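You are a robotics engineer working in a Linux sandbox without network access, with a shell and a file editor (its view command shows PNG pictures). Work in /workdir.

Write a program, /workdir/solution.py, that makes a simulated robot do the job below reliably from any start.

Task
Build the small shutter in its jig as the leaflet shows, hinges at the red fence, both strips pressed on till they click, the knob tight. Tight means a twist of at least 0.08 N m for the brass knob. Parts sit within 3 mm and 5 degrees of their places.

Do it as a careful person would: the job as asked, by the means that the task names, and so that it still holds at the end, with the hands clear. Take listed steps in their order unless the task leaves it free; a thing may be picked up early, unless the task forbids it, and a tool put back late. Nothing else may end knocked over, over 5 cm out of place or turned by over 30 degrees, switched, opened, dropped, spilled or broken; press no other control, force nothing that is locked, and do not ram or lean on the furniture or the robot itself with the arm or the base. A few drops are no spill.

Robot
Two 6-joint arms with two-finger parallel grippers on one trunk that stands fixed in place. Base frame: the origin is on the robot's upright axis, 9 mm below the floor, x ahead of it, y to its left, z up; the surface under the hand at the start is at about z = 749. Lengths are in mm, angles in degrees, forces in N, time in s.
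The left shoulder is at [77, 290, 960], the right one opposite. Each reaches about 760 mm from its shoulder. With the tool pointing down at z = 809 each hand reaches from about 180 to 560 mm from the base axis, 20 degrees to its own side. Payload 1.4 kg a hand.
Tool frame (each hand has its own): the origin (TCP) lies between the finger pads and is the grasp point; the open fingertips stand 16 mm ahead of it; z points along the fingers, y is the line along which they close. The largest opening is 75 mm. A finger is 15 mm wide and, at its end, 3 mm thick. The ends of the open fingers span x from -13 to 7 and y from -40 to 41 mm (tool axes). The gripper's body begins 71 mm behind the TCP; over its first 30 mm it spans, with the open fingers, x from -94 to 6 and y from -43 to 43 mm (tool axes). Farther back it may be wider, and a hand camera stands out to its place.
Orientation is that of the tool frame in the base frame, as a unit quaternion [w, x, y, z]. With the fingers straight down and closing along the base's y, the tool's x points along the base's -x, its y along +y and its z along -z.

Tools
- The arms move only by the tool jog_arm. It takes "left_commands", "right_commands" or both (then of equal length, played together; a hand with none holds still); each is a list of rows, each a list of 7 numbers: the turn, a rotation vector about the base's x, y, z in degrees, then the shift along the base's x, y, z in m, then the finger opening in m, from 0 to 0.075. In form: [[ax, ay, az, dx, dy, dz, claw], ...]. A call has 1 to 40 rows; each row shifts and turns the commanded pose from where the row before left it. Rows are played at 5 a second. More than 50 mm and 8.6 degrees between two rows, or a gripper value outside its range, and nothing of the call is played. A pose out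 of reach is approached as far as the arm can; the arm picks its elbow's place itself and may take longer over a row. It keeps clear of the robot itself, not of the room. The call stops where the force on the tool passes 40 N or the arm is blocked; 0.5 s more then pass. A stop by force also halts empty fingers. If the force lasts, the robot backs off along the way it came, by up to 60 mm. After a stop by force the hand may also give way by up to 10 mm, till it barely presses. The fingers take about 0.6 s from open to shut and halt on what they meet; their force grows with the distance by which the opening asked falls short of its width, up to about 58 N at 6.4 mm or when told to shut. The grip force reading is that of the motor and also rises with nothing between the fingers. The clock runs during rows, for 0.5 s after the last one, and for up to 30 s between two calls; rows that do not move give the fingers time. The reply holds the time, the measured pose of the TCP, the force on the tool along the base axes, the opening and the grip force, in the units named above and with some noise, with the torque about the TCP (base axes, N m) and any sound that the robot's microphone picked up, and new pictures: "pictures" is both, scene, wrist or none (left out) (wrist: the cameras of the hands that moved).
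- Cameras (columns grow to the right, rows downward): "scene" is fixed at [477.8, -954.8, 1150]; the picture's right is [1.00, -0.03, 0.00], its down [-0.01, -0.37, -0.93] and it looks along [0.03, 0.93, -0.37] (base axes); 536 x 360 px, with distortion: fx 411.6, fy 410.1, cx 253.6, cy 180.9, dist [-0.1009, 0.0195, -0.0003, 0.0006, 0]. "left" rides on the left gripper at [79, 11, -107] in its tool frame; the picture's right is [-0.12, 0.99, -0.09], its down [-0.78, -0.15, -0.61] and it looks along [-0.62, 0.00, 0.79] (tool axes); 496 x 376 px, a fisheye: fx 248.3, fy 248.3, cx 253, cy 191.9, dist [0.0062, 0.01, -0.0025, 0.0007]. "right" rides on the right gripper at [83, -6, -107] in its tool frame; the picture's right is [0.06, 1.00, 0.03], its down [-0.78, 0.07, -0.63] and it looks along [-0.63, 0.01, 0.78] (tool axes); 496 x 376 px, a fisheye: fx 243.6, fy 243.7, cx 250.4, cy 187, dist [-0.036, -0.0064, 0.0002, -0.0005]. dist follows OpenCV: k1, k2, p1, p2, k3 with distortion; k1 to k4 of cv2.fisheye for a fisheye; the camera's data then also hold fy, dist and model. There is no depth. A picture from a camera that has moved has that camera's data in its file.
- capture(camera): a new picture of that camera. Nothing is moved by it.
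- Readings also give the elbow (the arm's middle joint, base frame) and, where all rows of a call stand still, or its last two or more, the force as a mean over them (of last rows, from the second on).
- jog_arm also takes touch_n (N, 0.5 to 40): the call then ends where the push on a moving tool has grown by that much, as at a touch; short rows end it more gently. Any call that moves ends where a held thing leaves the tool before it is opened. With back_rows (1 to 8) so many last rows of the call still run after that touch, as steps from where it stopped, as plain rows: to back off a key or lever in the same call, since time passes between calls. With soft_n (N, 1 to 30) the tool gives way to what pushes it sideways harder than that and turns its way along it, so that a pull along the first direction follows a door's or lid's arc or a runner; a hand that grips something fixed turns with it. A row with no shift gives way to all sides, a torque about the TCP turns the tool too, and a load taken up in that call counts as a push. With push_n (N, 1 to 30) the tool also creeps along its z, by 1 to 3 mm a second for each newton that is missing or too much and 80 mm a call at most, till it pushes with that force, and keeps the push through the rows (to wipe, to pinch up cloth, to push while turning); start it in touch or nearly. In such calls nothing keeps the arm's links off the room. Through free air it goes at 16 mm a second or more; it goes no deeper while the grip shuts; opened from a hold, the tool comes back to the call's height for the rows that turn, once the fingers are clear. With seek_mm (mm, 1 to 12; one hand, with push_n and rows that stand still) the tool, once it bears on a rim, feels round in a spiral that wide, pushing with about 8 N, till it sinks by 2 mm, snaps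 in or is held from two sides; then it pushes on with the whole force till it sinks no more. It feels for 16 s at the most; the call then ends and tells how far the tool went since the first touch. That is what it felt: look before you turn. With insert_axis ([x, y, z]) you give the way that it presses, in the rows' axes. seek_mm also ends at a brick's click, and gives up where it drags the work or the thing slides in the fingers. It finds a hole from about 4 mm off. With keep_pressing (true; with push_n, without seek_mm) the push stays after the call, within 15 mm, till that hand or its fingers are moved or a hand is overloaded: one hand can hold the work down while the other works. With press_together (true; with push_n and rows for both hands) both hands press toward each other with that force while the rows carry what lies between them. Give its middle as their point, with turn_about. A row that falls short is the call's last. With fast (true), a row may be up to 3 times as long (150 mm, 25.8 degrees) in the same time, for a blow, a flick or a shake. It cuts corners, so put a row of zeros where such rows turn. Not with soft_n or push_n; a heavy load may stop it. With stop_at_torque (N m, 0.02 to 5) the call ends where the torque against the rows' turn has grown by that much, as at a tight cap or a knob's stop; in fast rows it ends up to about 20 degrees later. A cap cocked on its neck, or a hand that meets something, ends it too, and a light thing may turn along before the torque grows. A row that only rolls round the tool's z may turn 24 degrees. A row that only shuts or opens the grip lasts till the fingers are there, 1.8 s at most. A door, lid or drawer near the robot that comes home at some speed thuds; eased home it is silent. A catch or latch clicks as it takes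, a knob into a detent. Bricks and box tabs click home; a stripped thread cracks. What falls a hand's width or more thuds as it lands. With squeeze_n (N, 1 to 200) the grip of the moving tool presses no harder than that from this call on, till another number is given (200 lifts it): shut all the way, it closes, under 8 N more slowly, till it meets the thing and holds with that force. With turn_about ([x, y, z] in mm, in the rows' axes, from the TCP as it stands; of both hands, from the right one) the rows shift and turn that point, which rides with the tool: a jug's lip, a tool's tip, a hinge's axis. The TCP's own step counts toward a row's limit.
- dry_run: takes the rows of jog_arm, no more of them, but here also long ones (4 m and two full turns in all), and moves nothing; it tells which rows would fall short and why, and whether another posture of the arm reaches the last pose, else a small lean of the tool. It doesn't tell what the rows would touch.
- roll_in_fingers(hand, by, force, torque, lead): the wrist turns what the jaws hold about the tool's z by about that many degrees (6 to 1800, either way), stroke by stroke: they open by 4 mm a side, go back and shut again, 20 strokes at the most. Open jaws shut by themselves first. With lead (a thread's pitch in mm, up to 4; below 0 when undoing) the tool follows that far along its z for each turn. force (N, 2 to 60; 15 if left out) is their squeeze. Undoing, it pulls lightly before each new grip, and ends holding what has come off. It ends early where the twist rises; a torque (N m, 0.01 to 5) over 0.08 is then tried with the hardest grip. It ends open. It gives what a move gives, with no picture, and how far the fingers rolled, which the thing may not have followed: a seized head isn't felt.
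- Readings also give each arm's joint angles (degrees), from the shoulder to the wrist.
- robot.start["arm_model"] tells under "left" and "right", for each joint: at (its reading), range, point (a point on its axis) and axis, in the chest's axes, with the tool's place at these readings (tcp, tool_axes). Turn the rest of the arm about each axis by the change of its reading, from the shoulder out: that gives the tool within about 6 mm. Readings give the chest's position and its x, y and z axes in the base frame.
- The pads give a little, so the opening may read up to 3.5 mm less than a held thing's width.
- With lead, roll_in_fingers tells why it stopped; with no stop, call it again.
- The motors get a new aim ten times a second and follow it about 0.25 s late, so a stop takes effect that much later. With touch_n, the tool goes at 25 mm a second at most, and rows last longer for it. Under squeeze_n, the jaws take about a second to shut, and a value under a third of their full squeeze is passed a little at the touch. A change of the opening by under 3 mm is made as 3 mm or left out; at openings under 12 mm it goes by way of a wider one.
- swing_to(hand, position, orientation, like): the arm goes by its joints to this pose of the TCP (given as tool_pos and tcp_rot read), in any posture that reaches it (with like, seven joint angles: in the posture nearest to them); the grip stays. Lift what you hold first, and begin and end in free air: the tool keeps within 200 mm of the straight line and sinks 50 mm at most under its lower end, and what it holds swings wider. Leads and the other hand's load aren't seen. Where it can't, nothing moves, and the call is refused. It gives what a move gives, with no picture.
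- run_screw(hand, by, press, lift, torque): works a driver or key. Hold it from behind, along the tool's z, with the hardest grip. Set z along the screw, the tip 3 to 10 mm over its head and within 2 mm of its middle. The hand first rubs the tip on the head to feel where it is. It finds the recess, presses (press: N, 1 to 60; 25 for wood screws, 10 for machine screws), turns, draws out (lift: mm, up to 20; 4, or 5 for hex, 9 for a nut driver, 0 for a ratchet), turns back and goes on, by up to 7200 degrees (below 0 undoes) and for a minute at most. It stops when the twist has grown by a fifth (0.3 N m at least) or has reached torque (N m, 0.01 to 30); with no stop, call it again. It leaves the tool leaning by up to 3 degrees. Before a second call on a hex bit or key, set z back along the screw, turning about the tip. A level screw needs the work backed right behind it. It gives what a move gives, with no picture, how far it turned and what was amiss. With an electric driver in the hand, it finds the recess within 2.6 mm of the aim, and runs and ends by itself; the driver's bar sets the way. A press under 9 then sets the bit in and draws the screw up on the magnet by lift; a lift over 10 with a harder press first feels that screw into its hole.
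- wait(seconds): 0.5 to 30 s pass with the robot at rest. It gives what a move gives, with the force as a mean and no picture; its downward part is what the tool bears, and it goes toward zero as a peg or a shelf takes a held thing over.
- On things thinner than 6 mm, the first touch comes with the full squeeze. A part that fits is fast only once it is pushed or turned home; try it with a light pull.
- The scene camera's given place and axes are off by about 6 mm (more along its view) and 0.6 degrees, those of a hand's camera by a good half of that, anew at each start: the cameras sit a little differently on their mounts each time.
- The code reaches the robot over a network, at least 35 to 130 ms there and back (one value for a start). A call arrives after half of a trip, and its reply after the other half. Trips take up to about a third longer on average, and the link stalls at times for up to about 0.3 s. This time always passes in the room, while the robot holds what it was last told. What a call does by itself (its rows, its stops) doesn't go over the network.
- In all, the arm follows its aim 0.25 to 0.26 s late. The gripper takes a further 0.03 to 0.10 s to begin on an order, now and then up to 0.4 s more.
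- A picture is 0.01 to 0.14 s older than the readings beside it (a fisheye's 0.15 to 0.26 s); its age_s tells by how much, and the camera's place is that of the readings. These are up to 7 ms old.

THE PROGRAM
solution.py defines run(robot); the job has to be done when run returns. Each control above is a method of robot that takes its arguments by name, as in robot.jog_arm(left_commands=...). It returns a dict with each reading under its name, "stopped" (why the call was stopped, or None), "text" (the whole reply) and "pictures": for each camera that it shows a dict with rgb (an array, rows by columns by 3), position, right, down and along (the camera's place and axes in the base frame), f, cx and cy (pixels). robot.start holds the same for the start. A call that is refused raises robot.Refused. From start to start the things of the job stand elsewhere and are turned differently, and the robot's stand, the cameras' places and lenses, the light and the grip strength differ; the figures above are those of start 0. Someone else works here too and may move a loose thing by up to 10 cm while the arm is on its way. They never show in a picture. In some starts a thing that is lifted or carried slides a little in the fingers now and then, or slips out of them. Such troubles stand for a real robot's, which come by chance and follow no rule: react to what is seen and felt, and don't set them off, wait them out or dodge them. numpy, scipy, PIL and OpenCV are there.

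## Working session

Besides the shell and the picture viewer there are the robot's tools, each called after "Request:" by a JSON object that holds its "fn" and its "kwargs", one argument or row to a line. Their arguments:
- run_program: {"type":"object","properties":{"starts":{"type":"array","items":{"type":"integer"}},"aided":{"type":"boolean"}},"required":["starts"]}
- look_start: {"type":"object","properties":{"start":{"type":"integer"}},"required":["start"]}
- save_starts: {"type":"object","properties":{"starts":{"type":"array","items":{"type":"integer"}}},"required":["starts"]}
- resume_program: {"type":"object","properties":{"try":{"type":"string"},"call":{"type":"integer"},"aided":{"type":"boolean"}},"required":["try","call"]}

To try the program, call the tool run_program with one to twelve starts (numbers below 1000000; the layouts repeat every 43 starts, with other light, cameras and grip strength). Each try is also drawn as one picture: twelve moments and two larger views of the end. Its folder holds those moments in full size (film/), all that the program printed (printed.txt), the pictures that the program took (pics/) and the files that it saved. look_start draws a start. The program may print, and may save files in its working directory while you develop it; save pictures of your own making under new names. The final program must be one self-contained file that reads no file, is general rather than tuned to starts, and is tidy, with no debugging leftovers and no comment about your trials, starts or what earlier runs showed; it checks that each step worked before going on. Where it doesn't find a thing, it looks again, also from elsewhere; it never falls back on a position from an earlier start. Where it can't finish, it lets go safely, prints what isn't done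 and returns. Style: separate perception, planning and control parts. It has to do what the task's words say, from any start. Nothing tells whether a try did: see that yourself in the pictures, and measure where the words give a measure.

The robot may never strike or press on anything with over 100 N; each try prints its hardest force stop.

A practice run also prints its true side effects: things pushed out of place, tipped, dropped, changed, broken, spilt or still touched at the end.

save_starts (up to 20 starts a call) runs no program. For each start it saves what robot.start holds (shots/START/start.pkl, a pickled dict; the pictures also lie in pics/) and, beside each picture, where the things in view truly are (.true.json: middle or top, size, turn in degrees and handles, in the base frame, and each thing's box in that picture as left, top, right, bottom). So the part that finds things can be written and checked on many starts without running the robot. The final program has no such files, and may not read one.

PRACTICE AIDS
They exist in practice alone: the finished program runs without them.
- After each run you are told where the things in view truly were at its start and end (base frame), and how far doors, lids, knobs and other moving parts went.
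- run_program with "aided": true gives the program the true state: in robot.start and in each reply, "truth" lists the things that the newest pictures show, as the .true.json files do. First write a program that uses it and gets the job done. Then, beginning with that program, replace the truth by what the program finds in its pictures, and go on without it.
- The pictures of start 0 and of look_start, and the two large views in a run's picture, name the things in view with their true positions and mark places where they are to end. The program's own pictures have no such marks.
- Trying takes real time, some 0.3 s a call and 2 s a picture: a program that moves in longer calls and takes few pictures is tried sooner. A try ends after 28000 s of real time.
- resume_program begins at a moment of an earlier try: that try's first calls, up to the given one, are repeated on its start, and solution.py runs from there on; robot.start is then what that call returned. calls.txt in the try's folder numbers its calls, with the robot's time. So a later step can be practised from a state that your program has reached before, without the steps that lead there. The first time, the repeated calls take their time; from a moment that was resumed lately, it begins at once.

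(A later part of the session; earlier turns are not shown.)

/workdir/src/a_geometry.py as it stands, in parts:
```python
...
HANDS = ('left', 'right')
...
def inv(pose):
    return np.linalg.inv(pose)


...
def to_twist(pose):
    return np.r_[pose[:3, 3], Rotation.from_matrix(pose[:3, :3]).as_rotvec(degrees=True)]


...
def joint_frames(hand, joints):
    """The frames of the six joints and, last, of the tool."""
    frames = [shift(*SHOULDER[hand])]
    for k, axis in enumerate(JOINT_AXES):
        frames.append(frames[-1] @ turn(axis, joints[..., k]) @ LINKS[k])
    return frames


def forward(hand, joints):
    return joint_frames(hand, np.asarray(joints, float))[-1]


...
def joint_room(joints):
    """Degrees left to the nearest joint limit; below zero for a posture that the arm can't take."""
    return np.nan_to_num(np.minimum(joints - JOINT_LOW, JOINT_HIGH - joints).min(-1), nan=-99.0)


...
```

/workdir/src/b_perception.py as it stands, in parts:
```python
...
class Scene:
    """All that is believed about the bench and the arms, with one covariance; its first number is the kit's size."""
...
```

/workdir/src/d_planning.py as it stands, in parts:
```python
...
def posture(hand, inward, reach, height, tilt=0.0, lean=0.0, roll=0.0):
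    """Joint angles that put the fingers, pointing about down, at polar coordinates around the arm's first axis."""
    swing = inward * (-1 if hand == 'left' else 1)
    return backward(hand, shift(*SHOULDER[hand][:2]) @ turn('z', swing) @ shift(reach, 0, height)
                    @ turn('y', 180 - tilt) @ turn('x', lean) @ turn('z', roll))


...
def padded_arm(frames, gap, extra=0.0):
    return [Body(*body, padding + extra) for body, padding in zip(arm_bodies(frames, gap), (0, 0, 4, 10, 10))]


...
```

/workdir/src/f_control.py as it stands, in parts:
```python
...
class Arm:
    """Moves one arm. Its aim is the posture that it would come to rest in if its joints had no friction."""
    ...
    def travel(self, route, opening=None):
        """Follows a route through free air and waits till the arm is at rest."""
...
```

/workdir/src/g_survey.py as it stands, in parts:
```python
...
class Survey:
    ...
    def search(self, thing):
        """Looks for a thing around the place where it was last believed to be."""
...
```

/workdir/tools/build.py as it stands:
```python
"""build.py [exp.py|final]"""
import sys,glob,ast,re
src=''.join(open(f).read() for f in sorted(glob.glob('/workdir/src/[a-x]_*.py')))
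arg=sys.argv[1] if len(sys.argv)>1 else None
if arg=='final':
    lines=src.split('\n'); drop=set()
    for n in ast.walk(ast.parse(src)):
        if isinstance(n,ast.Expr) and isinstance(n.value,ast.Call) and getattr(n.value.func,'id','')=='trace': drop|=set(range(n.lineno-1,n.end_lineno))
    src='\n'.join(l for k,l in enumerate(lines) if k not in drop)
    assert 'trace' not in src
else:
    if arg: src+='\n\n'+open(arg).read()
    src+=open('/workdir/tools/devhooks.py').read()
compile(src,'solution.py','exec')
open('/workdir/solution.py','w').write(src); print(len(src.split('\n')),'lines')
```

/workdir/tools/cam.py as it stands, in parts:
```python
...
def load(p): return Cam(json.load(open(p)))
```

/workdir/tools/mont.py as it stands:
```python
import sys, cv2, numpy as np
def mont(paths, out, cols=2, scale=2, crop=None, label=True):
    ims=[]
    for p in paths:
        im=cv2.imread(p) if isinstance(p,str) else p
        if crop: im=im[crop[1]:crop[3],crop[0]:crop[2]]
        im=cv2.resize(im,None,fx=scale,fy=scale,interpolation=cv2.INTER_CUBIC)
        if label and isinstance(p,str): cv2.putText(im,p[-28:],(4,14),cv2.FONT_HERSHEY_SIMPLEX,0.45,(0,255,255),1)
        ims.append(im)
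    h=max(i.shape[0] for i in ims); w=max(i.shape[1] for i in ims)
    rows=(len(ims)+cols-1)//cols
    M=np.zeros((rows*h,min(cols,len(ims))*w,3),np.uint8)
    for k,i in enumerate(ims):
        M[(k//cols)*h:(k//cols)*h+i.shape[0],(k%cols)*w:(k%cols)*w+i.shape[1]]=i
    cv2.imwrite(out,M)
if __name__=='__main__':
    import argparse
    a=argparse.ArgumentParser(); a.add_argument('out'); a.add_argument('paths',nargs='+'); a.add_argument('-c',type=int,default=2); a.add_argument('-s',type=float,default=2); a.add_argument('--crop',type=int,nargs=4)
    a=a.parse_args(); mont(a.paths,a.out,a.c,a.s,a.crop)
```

```bash
cd /workdir && sed -n 215,232p src/b_perception.py; cat tools/dev.py tools/sm.py tools/sv.py tools/cover.py tools/ov.py tools/tr.py; ls data runs
```

```text
    def all(self, *kinds):
        return [thing for thing in self.things if thing.kind.endswith(kinds)]

    def known(self):
        return [thing for thing in self.things if thing.found]

    def mark_bench(self):
        """Notes the outline of all that is known, in the jig's frame: within it there surely is bench."""
        points = np.vstack([apply(inv(self.jig.pose) @ thing.body()[1], thing.shape.points) for thing in self.known()])
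        self.bench = points[ConvexHull(points[:, :2]).vertices]

    # ---- the filter

    def enrol(self, node, spread):
        block = slice(len(self.doubt), len(self.doubt) + len(spread))
        self.doubt = np.pad(self.doubt, (0, len(spread)))
        self.doubt[block, block] = np.diag(np.square(spread))
import os; os.environ["OPENBLAS_NUM_THREADS"]="1"
import sys,glob,pickle,time,os
sys.path.insert(0,'/workdir/tools')
for _f in sorted(glob.glob('/workdir/src/[a-x]_*.py')): exec(compile(open(_f).read(),_f,'exec'))
from mont import mont
np.set_printoptions(precision=2,suppress=True,linewidth=170)
def survey_views(path):
    log=pickle.load(open(path,'rb')); st=log[0][1]; V=[]
    def mk(h,r,p): return View(h,p,{k:read_joints(k,r) for k in HANDS},{k:r[k+'_finger_gap'] for k in HANDS})
    V=[mk(h,st,st['pictures'][h]) for h in HANDS]
    for e in log[1:]:
        if e[0]=='go': r=e[4]
        if e[0]=='shot': V.append(mk(e[1],r,e[4]['pictures'][e[1]]))
    return st,V
def overlay(sc,v,things=None,k=2,text=''):
    sv=sc.save(); e=sc.outline(v,things or sc.known()); sc.restore(sv)
    im=cv2.resize(v.picture['rgb'][...,::-1],None,fx=k,fy=k,interpolation=cv2.INTER_CUBIC)
    cv2.drawContours(im,cv2.findContours(cv2.resize(v.clear,None,fx=k,fy=k),cv2.RETR_LIST,cv2.CHAIN_APPROX_SIMPLE)[0],-1,(255,0,255),1)
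    if len(e.pixels):
        o,s=v.steps_across(e,e.pixels); ok=((np.abs(o)<1.1)&(s>0)).any(1)
        for p,g in zip(e.pixels,ok): cv2.circle(im,tuple(np.round(((p+.5)*k-.5)*4).astype(int)),5,(255,0,0) if g else (0,0,255),-1,cv2.LINE_AA,2)
    cv2.putText(im,text,(4,16),0,.55,(0,255,255),2)
    return im
def yaw(T): return np.degrees(np.arctan2(T[1,0],T[0,0]))
def rectify(sc,v,T,xr,yr,k=4,grid=10):
    a,b=np.meshgrid(np.arange(xr[0],xr[1],1/k),np.arange(yr[1],yr[0],-1/k)); cam=sc.enter(v)
    im=resample(np.ascontiguousarray(v.picture['rgb'][...,::-1]),sc.lenses[v.hand].project(apply(inv(cam)@T,np.dstack([a,b,0*a])*sc.scale)),cv2.INTER_CUBIC)
    for x in range(-1000,1000,grid):
        for y in range(-1000,1000,grid):
            i,j=int(round((yr[1]-y)*k)),int(round((x-xr[0])*k))
            if 0<=i<im.shape[0] and 0<=j<im.shape[1]:
                big=x%(5*grid)==0 and y%(5*grid)==0; cv2.circle(im,(j,i),2 if big else 1,(0,0,255) if big else (255,0,0),-1)
                if big: cv2.putText(im,f'{x},{y}',(j+3,i-3),0,.4,(0,255,255))
    return im

def trace(*a): pass
def alltruth(s):
    log=pickle.load(open(f'/workdir/runs/010_start{s}/log.pkl','rb')); T={}
    for e in log:
        for t in e[-1].get('truth',[]): T[(t['name'],tuple(t['centre']))]=t
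    return list(T.values())
import json
def unsnap(sc,d):
    sc.scale=d['scale']; sc.doubt=d['doubt'].astype(float); sc.grey=d['grey']; sc.bench=d.get('bench')
    for n,f in zip(sc.nodes,d['nodes']):
        vars(n).update(f); n.parent=None if f['parent'] is None else sc.nodes[f['parent']]
    sc.all('leaflet')[0].shape=leaflet_shape(d['leaflet']); return sc
class Run:
    def __init__(s,name):
        s.dir=sorted(glob.glob(f'/workdir/runs/*{name}'))[-1]; vars(s).update(pickle.load(open(s.dir+'/log.pkl','rb')))
    def scene(s,call=None):
        return unsnap(Scene(s.start), s.end if call is None else [x for x in s.shots if x[0]>=call][0][2])
    def after(s,call):
        return unsnap(Scene(s.start), s.snaps.get(call,s.end))
    def view(s,call):
        call,h,_=[x for x in s.shots if x[0]>=call][0]
        r=[c[2] for c in s.calls[:call] if 'time_s' in c[2]]; r=r[-1] if r else s.start
        f=sorted(glob.glob(f'{s.dir}/pics/*.png'),key=lambda f:int(os.path.basename(f).split('_')[0]))[-len(s.shots):][[x[0] for x in s.shots].index(call)]; assert h in f; p=json.load(open(f[:-3]+'json')); p['rgb']=cv2.imread(f)[...,::-1].copy()
        v=View(h,p,{k:read_joints(k,r) for k in HANDS},{k:r[k+'_finger_gap'] for k in HANDS}); v.call=call; return v
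    def views(s,a=0,b=1e9):
        V=[View(h,s.start['pictures'][h],{k:read_joints(k,s.start) for k in HANDS},dict.fromkeys(HANDS,75.)) for h in HANDS] if a==0 else []
        for v in V: v.call=0
        return V+[s.view(x[0]) for x in s.shots if a<=x[0]<=b]
"""sm.py RUNPREFIX: events of runs"""
import sys,glob,re
for d in sorted(glob.glob(f'/workdir/runs/{sys.argv[1]}*'),key=lambda d:(d.split('_start')[0],int(d.split('start')[1]))):
    try: L=open(d+'/trace.txt').read().split('\n')
    except OSError: print(d,'NO TRACE'); continue
    out=[];last=None
    for l in L:
        m=re.match(r'(\d+)\|\d+ !(.*)',l)
        if not m: continue
        t=m[2].replace('trouble the ','').replace("isn't where it should be",'LOST').replace('reply jog_arm ','')
        if re.match(r'survey 1\d set',t): continue
        if 'left the tool' in t: t='SLIP'
        t=re.sub(r"\{'(\w+) hand out of reach.*?: \"?'?row \d+ \(row \d+: (.*?);.*",r'\1: \2',t)
        t=re.sub(r'pressed (\w+)-hole strip',r'p\1',t)
        t=t[:110]
        if t==last: out[-1]+='*'
        else: out.append(f'{m[1]} {t}')
        last=t
    if len(out)>16: out=out[:11]+['...']+out[-4:]
    P=open(d+'/printed.txt').read().strip().split('\n')
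    print('==',d.split('/')[-1],'|',' '.join(p[:45] for p in P[-3:]));print('   ','; '.join(out))
"""sv.py runs...: replays the survey on recorded views and checks it against the truth"""
exec(open('/workdir/tools/dev.py').read())
if os.environ.get('T'):
    def trace(*a): print(*['%.2f'%x if isinstance(x,float) else x for x in a])
def replay(name):
    R=Run(name); last=max(int(l.split('|')[0]) for l in open(R.dir+'/trace.txt') if '!survey' in l); V=R.views(1,last); sc=Scene(R.start)
    class S(Survey):
        def look_from(s,hand,route):
            if V: s.views.append(V.pop(0)); sc.enter(s.views[-1])
            return True
        def cover(s,points,wanted,most):
            for _ in range(most): s.look_from(0,0)
    s=S(sc,None,R.start); s.find_kit(); return R,sc,s,last
def check(R,sc,s,last):
    T={}
    for c in R.calls[:last]:
        for t in c[2].get('truth',[]): T[(t['name'],tuple(t['centre'][:2]))]=t
    A=[];B=[];bad=[];size=0;K=[]
    for t in sc.known():
        c=[x for x in T.values() if x['name'].endswith(t.kind) and t.kind not in FITTINGS]
        if not c: continue
        mid=apply(t.body()[1],(t.shape.low+t.shape.high)/2); x=min(c,key=lambda x:norm(x['centre']-mid)); K.append(t.kind); A.append(mid); B.append(x['centre'])
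        if 'stile' in t.kind:
            size=x['size'][0]/310
            if abs((yaw(t.pose)-x['yaw']+180)%360-180)>20: bad.append('FLIP '+t.kind)
    A=np.array(A);B=np.array(B); r=Rotation.align_vectors(B-B.mean(0),A-A.mean(0))[0]; e=norm(r.apply(A-A.mean(0))-B+B.mean(0))
    M={}; bad+=[(k,a.round()) for k,a,x in zip(K,A,e) if x>max(6,.6*e.max())]
    for v in s.views:
        sv=sc.save()
        for t,m in sc.track(v,[t for t in sc.known() if t.kind not in FITTINGS[1:]]).items(): M[t.kind]=M.get(t.kind,Match())+m
        sc.restore(sv)
    return 'err %.1f/%.1f dz %.1f scale %+.3f+-%.3f'%(e.mean(),e.max(),(A-B).mean(0)[2],sc.scale-size,sc.doubt[0,0]**.5),' '.join('%s %d'%(k[:3],100*m.share) for k,m in M.items()),bad,[t.kind for t in sc.things if not t.found]
if __name__=='__main__':
  for name in sys.argv[1:]:
    t0=time.process_time(); R,sc,s,last=replay(name); t1=time.process_time()-t0
    print(name[4:],len(s.views),'%.0fs'%t1,*check(R,sc,s,last),flush=True)
    pickle.dump(dict(start=R.start,scene=sc),open(f'/workdir/data/scene_{int(name.split("start")[1])%43}.pkl','wb'))
exec(open('/workdir/tools/dev.py').read()); exec(open('/workdir/tools/lay.py').read())
def desc(h):
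    z=h.grasp[:3,2]; x=h.grasp[:3,0]; tip=apply(h.grasp,[0,0,16])
    return '%s%+d/%+d'%(h.hand[0],round(np.degrees(np.arcsin(-x@h.way))),round(tip[0]*np.sign(x[0])))
for s in sys.argv[1:]:
    sc=layout(int(s)); t0=time.time(); o=[]
    for seat in leaflet_steps(sc):
        txt=''
        for it in range(5):
            c=[t for t in sc.all(seat.kind) if t.parent is not sc.jig]
            if seat.kind=='slat': c=sorted(c,key=lambda t:t.pose[1,3])[:1]
            ms=list(filter(None,[Transfer(sc,t,seat).best() for t in c]))
            if not ms:
                ds=list(filter(None,[plan_drag(sc,t) for t in c])); t=c[0]
                if ds and seat.kind not in('knob','slat'):
                    d=min(ds,key=lambda d:d.cost); d.thing.local=shift(*d.pull)@d.thing.local; txt+='D%d '%norm(d.pull); continue
                txt+='NONE'; break
            m=min(ms,key=lambda x:x.cost); t=m.thing; txt+=(desc(m.take)+':%d'%m.cost if m.cost>5 and not m.passing else m.take.hand[0])+('~' if m.passing else '')+('' if m.seated else '>')
            if m.seated: break
            sc.put(t,sc.table,inv(sc.table.pose)@m.put.pose,np.zeros(6))
        sc.put(t,sc.jig,seat.local,np.zeros(6)); o.append(txt)
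    print(s,', '.join(o[:2]),'|',', '.join(o[2:4]),'|',''.join(o[4:12]),'|',', '.join(o[12:14]),'|',o[14],'%.0fs'%(time.time()-t0),flush=True)
"""ov.py run call call ... : belief after each picture drawn over it (prefix b = before, r = raw)"""
exec(open('/workdir/tools/dev.py').read())
R=Run(sys.argv[1]); ims=[]; k=float(os.environ.get('K',1.5))
for a in sys.argv[2:]:
    v=R.view(int(a.lstrip('br'))); sc=R.scene(v.call) if a[0]=='b' else R.after(v.call)
    ims.append(cv2.resize(v.picture['rgb'][...,::-1],None,fx=k,fy=k,interpolation=cv2.INTER_CUBIC) if a[0]=='r' else overlay(sc,v,[t for t in sc.known() if t.kind not in('leaflet','rest')],k,a))
mont(ims,'/workdir/view/o.png',int(os.environ.get('C',2)),1)
"""tr.py run name [a b]: truth of a thing over the calls"""
import sys,pickle,glob
d=pickle.load(open(sorted(glob.glob(f'/workdir/runs/*{sys.argv[1]}'))[-1]+'/log.pkl','rb')); last=None
a,b=(int(sys.argv[3]),int(sys.argv[4])) if len(sys.argv)>3 else (0,1e9)
for i,c in enumerate(d['calls'],1):
    x=[(t['centre'],t.get('yaw'),t.get('tilt')) for t in c[2].get('truth',[]) if sys.argv[2] in t['name']]
    if x and x!=last and a<=i<=b: print(i,[y for y in x if not last or y not in last])
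    last=x or last
data:
poses_026_start0.pkl
poses_026_start1.pkl
poses_026_start2.pkl
poses_026_start3.pkl
poses_026_start4.pkl
poses_026_start5.pkl
poses_026_start6.pkl
poses_026_start7.pkl
scene_0.pkl
scene_1.pkl
scene_16.pkl
scene_2.pkl
scene_3.pkl
scene_4.pkl
scene_5.pkl
scene_6.pkl
scene_7.pkl

runs:
004_start0
005_start7
006_start50
006_start7
006_start93
007_start50
008_start0
009_start0
010_start15
010_start17
010_start18
010_start2
010_start22
010_start29
010_start30
010_start4
011_start1
011_start3
011_start5
012_start16
013_start16
014_start126
014_start40
014_start83
015_start16
016_start16
017_start16
018_start16
019_start16
020_start16
021_start16
021_start40
022_start16
023_start16
024_start16
025_start16
026_start0
026_start1
026_start2
026_start3
026_start4
026_start5
026_start6
026_start7
```

View /workdir/start0/pics/000_scene.png

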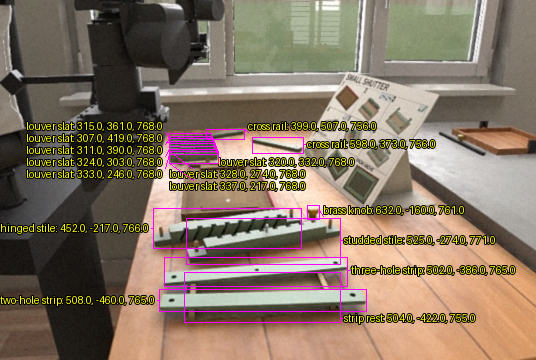

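```bash
cd /workdir && cat > exp/dry.py <<'E'
def run(robot):
    scene = Scene(robot.start); arms = {h: Arm(robot, scene, h) for h in HANDS}
    for h in HANDS: arms[h].travel([posture(h, -40, 270, 970)])
    out = []
    for h in HANDS:
      for height in (790, 900):
        for roll in (-90, 0, 90):
          for reach, tilt in ((220,0),(280,0),(340,0),(400,0),(450,0),(520,20),(600,40)):
            if h == 'left' and (roll or height>800): continue
            ins = np.arange(20, 96, 2.5); P = [posture(h, i, reach, height, tilt, 0, roll) for i in [-40, -10, *ins]]
            if joint_room(P[0]) < 0: continue
            rows = []; last = arms[h].aim
            for j in P:
                b, a = forward(h, last), forward(h, j); last = j
                rows.append([*map(float, np.r_[to_twist(a @ inv(b))[3:], (a - b)[:3, 3] / 1000]), 0.075])
            try: r = robot.dry_run(**{h + '_commands': rows})
            except robot.Refused as e: r = {'text': 'REF ' + str(e)}
            out.append((h, height, roll, reach, tilt, P, r))
    import pickle; pickle.dump(out, open('dry.pkl', 'wb'))
    print(out[3][-1]['text'][:600])
E
python3 tools/build.py exp/dry.py
```

```text
2405 lines
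```

Request:
{"fn": "run_program", "kwargs": {
  "starts": [16],
  "aided": true
}}

```text
start 16: the program ran to its end; ended at 10 s after 48 calls; force stops 0; side effects: none; picture: runs/027_start16/film.png
truly, at the start (base frame, mm): hinged stile middle [435.0, -230.0, 755.0], turned -164.0 degrees; studded stile middle [393.0, -153.0, 760.0], turned -160.0 degrees; cross rail middle [395.0, 381.0, 745.0], turned 19.0 degrees; cross rail middle [556.0, 395.0, 745.0], turned -54.0 degrees; louver slat middle [238.0, 495.0, 757.0], turned -81.0 degrees; louver slat middle [243.0, 466.0, 757.0], turned -81.0 degrees; louver slat middle [247.0, 438.0, 757.0], turned -81.0 degrees; louver slat middle [252.0, 409.0, 757.0], turned -81.0 degrees; louver slat middle [256.0, 381.0, 757.0], turned -81.0 degrees; louver slat middle [261.0, 352.0, 757.0], turned -81.0 degrees; louver slat middle [266.0, 323.0, 757.0], turned -81.0 degrees; louver slat middle [270.0, 295.0, 757.0], turned -81.0 degrees; two-hole strip middle [542.0, -365.0, 755.0], turned -160.0 degrees; three-hole strip middle [514.0, -296.0, 755.0], turned -154.0 degrees; brass knob middle [472.0, 175.0, 750.0], turned 121.0 degrees; slat rack middle [254.0, 395.0, 746.0], turned -81.0 degrees
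truly, at the end (base frame, mm): hinged stile middle [435.0, -230.0, 755.0], turned -164.0 degrees; studded stile middle [393.0, -153.0, 760.0], turned -160.0 degrees; cross rail middle [395.0, 381.0, 745.0], turned 19.0 degrees; cross rail middle [556.0, 395.0, 745.0], turned -54.0 degrees; louver slat middle [238.0, 495.0, 757.0], turned -81.0 degrees; louver slat middle [243.0, 466.0, 757.0], turned -81.0 degrees; louver slat middle [247.0, 438.0, 757.0], turned -81.0 degrees; louver slat middle [252.0, 409.0, 757.0], turned -81.0 degrees; louver slat middle [256.0, 381.0, 757.0], turned -81.0 degrees; louver slat middle [261.0, 352.0, 757.0], turned -81.0 degrees; louver slat middle [266.0, 323.0, 757.0], turned -81.0 degrees; louver slat middle [270.0, 295.0, 757.0], turned -81.0 degrees; two-hole strip middle [542.0, -365.0, 755.0], turned -160.0 degrees; three-hole strip middle [514.0, -296.0, 755.0], turned -154.0 degrees; brass knob middle [472.0, 175.0, 750.0], turned 121.0 degrees; slat rack middle [254.0, 395.0, 746.0], turned -81.0 degrees
left hand would fall short: row 22, 23, 24, 25, 26, 27, 28, 29, 30, 31, 32, 33 (row 22: the arm would meet the robot's body; short by 12.0 mm and 2.0 degrees; no clear posture reaches the last pose from here)
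calls 48 pics 0 cpu 0
```

```bash
cd /workdir && cat > /tmp/a.py <<'E'
exec(open('/workdir/tools/dev.py').read())
import re
for h,height,roll,reach,tilt,P,r in pickle.load(open('runs/027_start16/dry.pkl','rb')):
    m=re.search(r'\(row (\d+): (.*?);',r['text'])
    if not m: print(h[0],height,roll,reach,r['text'][:40]); continue
    j=P[int(m[1])-1]; F=joint_frames(h,j)
    print(h[0],height,roll,reach,j[:3].round(),'elb',F[2][:3,3].round(),'wr',F[3][:3,3].round(),'minx',[round(b.low[0]+b.padding) for b in padded_arm(F,75)][2:],m[2][-12:])
E
python3 /tmp/a.py
```

```text
l 790 0 220 [-48.  16. 135.] elb [ 122.  233. 1214.] wr [ 238.  105. 1030.] minx [114, 188, 102] robot's body
l 790 0 280 [-58.  26. 119.] elb [ 133.  186. 1197.] wr [ 234.   27. 1030.] minx [129, 185, 106] robot's body
l 790 0 340 [-63.  36. 102.] elb [ 141.  144. 1173.] wr [ 237.  -41. 1030.] minx [143, 189, 111] robot's body
l 790 0 400 [-68.  48.  81.] elb [ 143.  101. 1137.] wr [ 230. -110. 1030.] minx [147, 183, 108] robot's body
l 790 0 450 [-70.  60.  57.] elb [ 145.   66. 1091.] wr [ 229. -164. 1030.] minx [152, 183, 108] robot's body
l 790 0 520 [-72.  56.  65.] elb [ 132.   72. 1107.] wr [ 204. -157. 1031.] minx [148, 157, 95] robot's body
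l 790 0 600 [-75.  59.  67.] elb [ 124.   63. 1097.] wr [ 184. -163. 1002.] minx [148, 137, 88] robot's body
r 790 -90 280 [ 51.  19. 130.] elb [ 126. -217. 1209.] wr [ 237.  -78. 1030.] minx [169, 187, 104] robot's body
r 790 -90 340 [ 60.  29. 114.] elb [ 134. -172. 1191.] wr [ 232.   -3. 1030.] minx [164, 183, 106] robot's body
r 790 -90 400 [66. 40. 96.] elb [ 136. -128. 1163.] wr [ 222.   68. 1030.] minx [155, 175, 103] robot's body
r 790 -90 450 [68. 50. 78.] elb [ 142.  -95. 1131.] wr [ 229.  119. 1030.] minx [163, 182, 107] robot's body
r 790 -90 520 [70. 48. 83.] elb [ 133.  -95. 1135.] wr [ 207.  115. 1016.] minx [163, 159, 99] robot's body
r 790 -90 600 [75. 55. 82.] elb [ 121.  -72. 1111.] wr [175. 133. 974.] minx [141, 128, 87] robot's body
r 790 0 220 [ 48.  16. 135.] elb [ 122. -233. 1214.] wr [ 238. -105. 1030.] minx [114, 188, 102] robot's body
r 790 0 280 [ 58.  26. 119.] elb [ 133. -186. 1197.] wr [ 234.  -27. 1030.] minx [129, 185, 106] robot's body
r 790 0 340 [ 63.  36. 102.] elb [ 141. -144. 1173.] wr [ 237.   41. 1030.] minx [143, 189, 111] robot's body
r 790 0 400 [68. 48. 81.] elb [ 143. -101. 1137.] wr [ 230.  110. 1030.] minx [147, 183, 108] robot's body
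r 790 0 450 [70. 60. 57.] elb [ 145.  -66. 1091.] wr [ 229.  164. 1030.] minx [152, 183, 108] robot's body
r 790 0 520 [72. 56. 65.] elb [ 132.  -72. 1107.] wr [ 204.  157. 1031.] minx [148, 157, 95] robot's body
r 790 0 600 [75. 59. 67.] elb [ 124.  -63. 1097.] wr [ 184.  163. 1002.] minx [148, 137, 88] robot's body
r 790 90 280 [ 54.  19. 130.] elb [ 123. -215. 1209.] wr [ 228.  -72. 1030.] minx [79, 179, 100] robot's body
r 790 90 340 [ 63.  29. 114.] elb [ 128. -168. 1191.] wr [ 218.    4. 1030.] minx [63, 170, 99] robot's body
r 790 90 400 [66. 40. 96.] elb [ 136. -128. 1163.] wr [ 222.   68. 1030.] minx [67, 175, 103] robot's body
r 790 90 450 [69. 50. 78.] elb [ 138.  -93. 1131.] wr [ 219.  123. 1030.] minx [63, 173, 103] robot's body
r 790 90 520 [72. 48. 83.] elb [ 127.  -93. 1135.] wr [ 195.  119. 1016.] minx [50, 148, 93] robot's body
r 790 90 600 [72. 55. 82.] elb [ 131.  -75. 1111.] wr [195. 127. 974.] minx [61, 147, 98] robot's body
r 900 -90 220 [101.  -7. 130.] elb [  63. -314. 1222.] wr [  16.  -80. 1140.] minx [-35, -37, -27] robot's body
r 900 -90 280 [ 96.   5. 117.] elb [  55. -255. 1223.] wr [  28.  -18. 1140.] minx [-25, -18, -11] robot's body
r 900 -90 340 [ 95.  18. 102.] elb [  51. -200. 1211.] wr [  31.   42. 1140.] minx [-22, -13, -8] robot's body
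r 900 -90 400 [99. 31. 84.] elb [  36. -147. 1187.] wr [  -1.   98. 1140.] minx [-54, -51, -42] robot's body
r 900 -90 450 [101.  43.  64.] elb [  23. -103. 1153.] wr [ -23.  144. 1140.] minx [-78, -75, -64] robot's body
r 900 -90 520 [85. 40. 72.] elb [  75. -110. 1161.] wr [  95.  139. 1126.] minx [44, 56, 39] he other arm
r 900 -90 600 [83. 44. 75.] elb [  86.  -98. 1149.] wr [ 118.  144. 1084.] minx [77, 76, 50] he other arm
r 900 0 220 [ 95.   1. 122.] elb [  58. -274. 1224.] wr [  37.  -37. 1140.] minx [-12, -7, -2] robot's body
r 900 0 280 [ 95.  14. 107.] elb [  53. -217. 1216.] wr [  32.   23. 1140.] minx [-18, -12, -7] robot's body
r 900 0 340 every row is in reach
r 900 0 400 every row is in reach
r 900 0 520 [80. 52. 48.] elb [ 100.  -76. 1123.] wr [ 143.  172. 1141.] minx [99, 100, 61] he other arm
r 900 0 600 [80. 52. 54.] elb [  99.  -76. 1123.] wr [ 143.  172. 1112.] minx [109, 100, 61] he other arm
r 900 90 220 every row is in reach
r 900 90 280 [ 79.   5. 117.] elb [  69. -256. 1223.] wr [ 116.  -22. 1140.] minx [-40, 74, 33] robot's body
r 900 90 340 [ 83.  18. 102.] elb [  73. -200. 1211.] wr [ 104.   40. 1140.] minx [-51, 64, 37] robot's body
r 900 90 400 every row is in reach
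r 900 90 450 every row is in reach
r 900 90 520 [82. 40. 72.] elb [  86. -111. 1161.] wr [ 121.  136. 1126.] minx [-31, 79, 49] robot's body
r 900 90 600 [80. 44. 75.] elb [  96.  -99. 1149.] wr [ 139.  141. 1084.] minx [-7, 95, 59] he other arm
```

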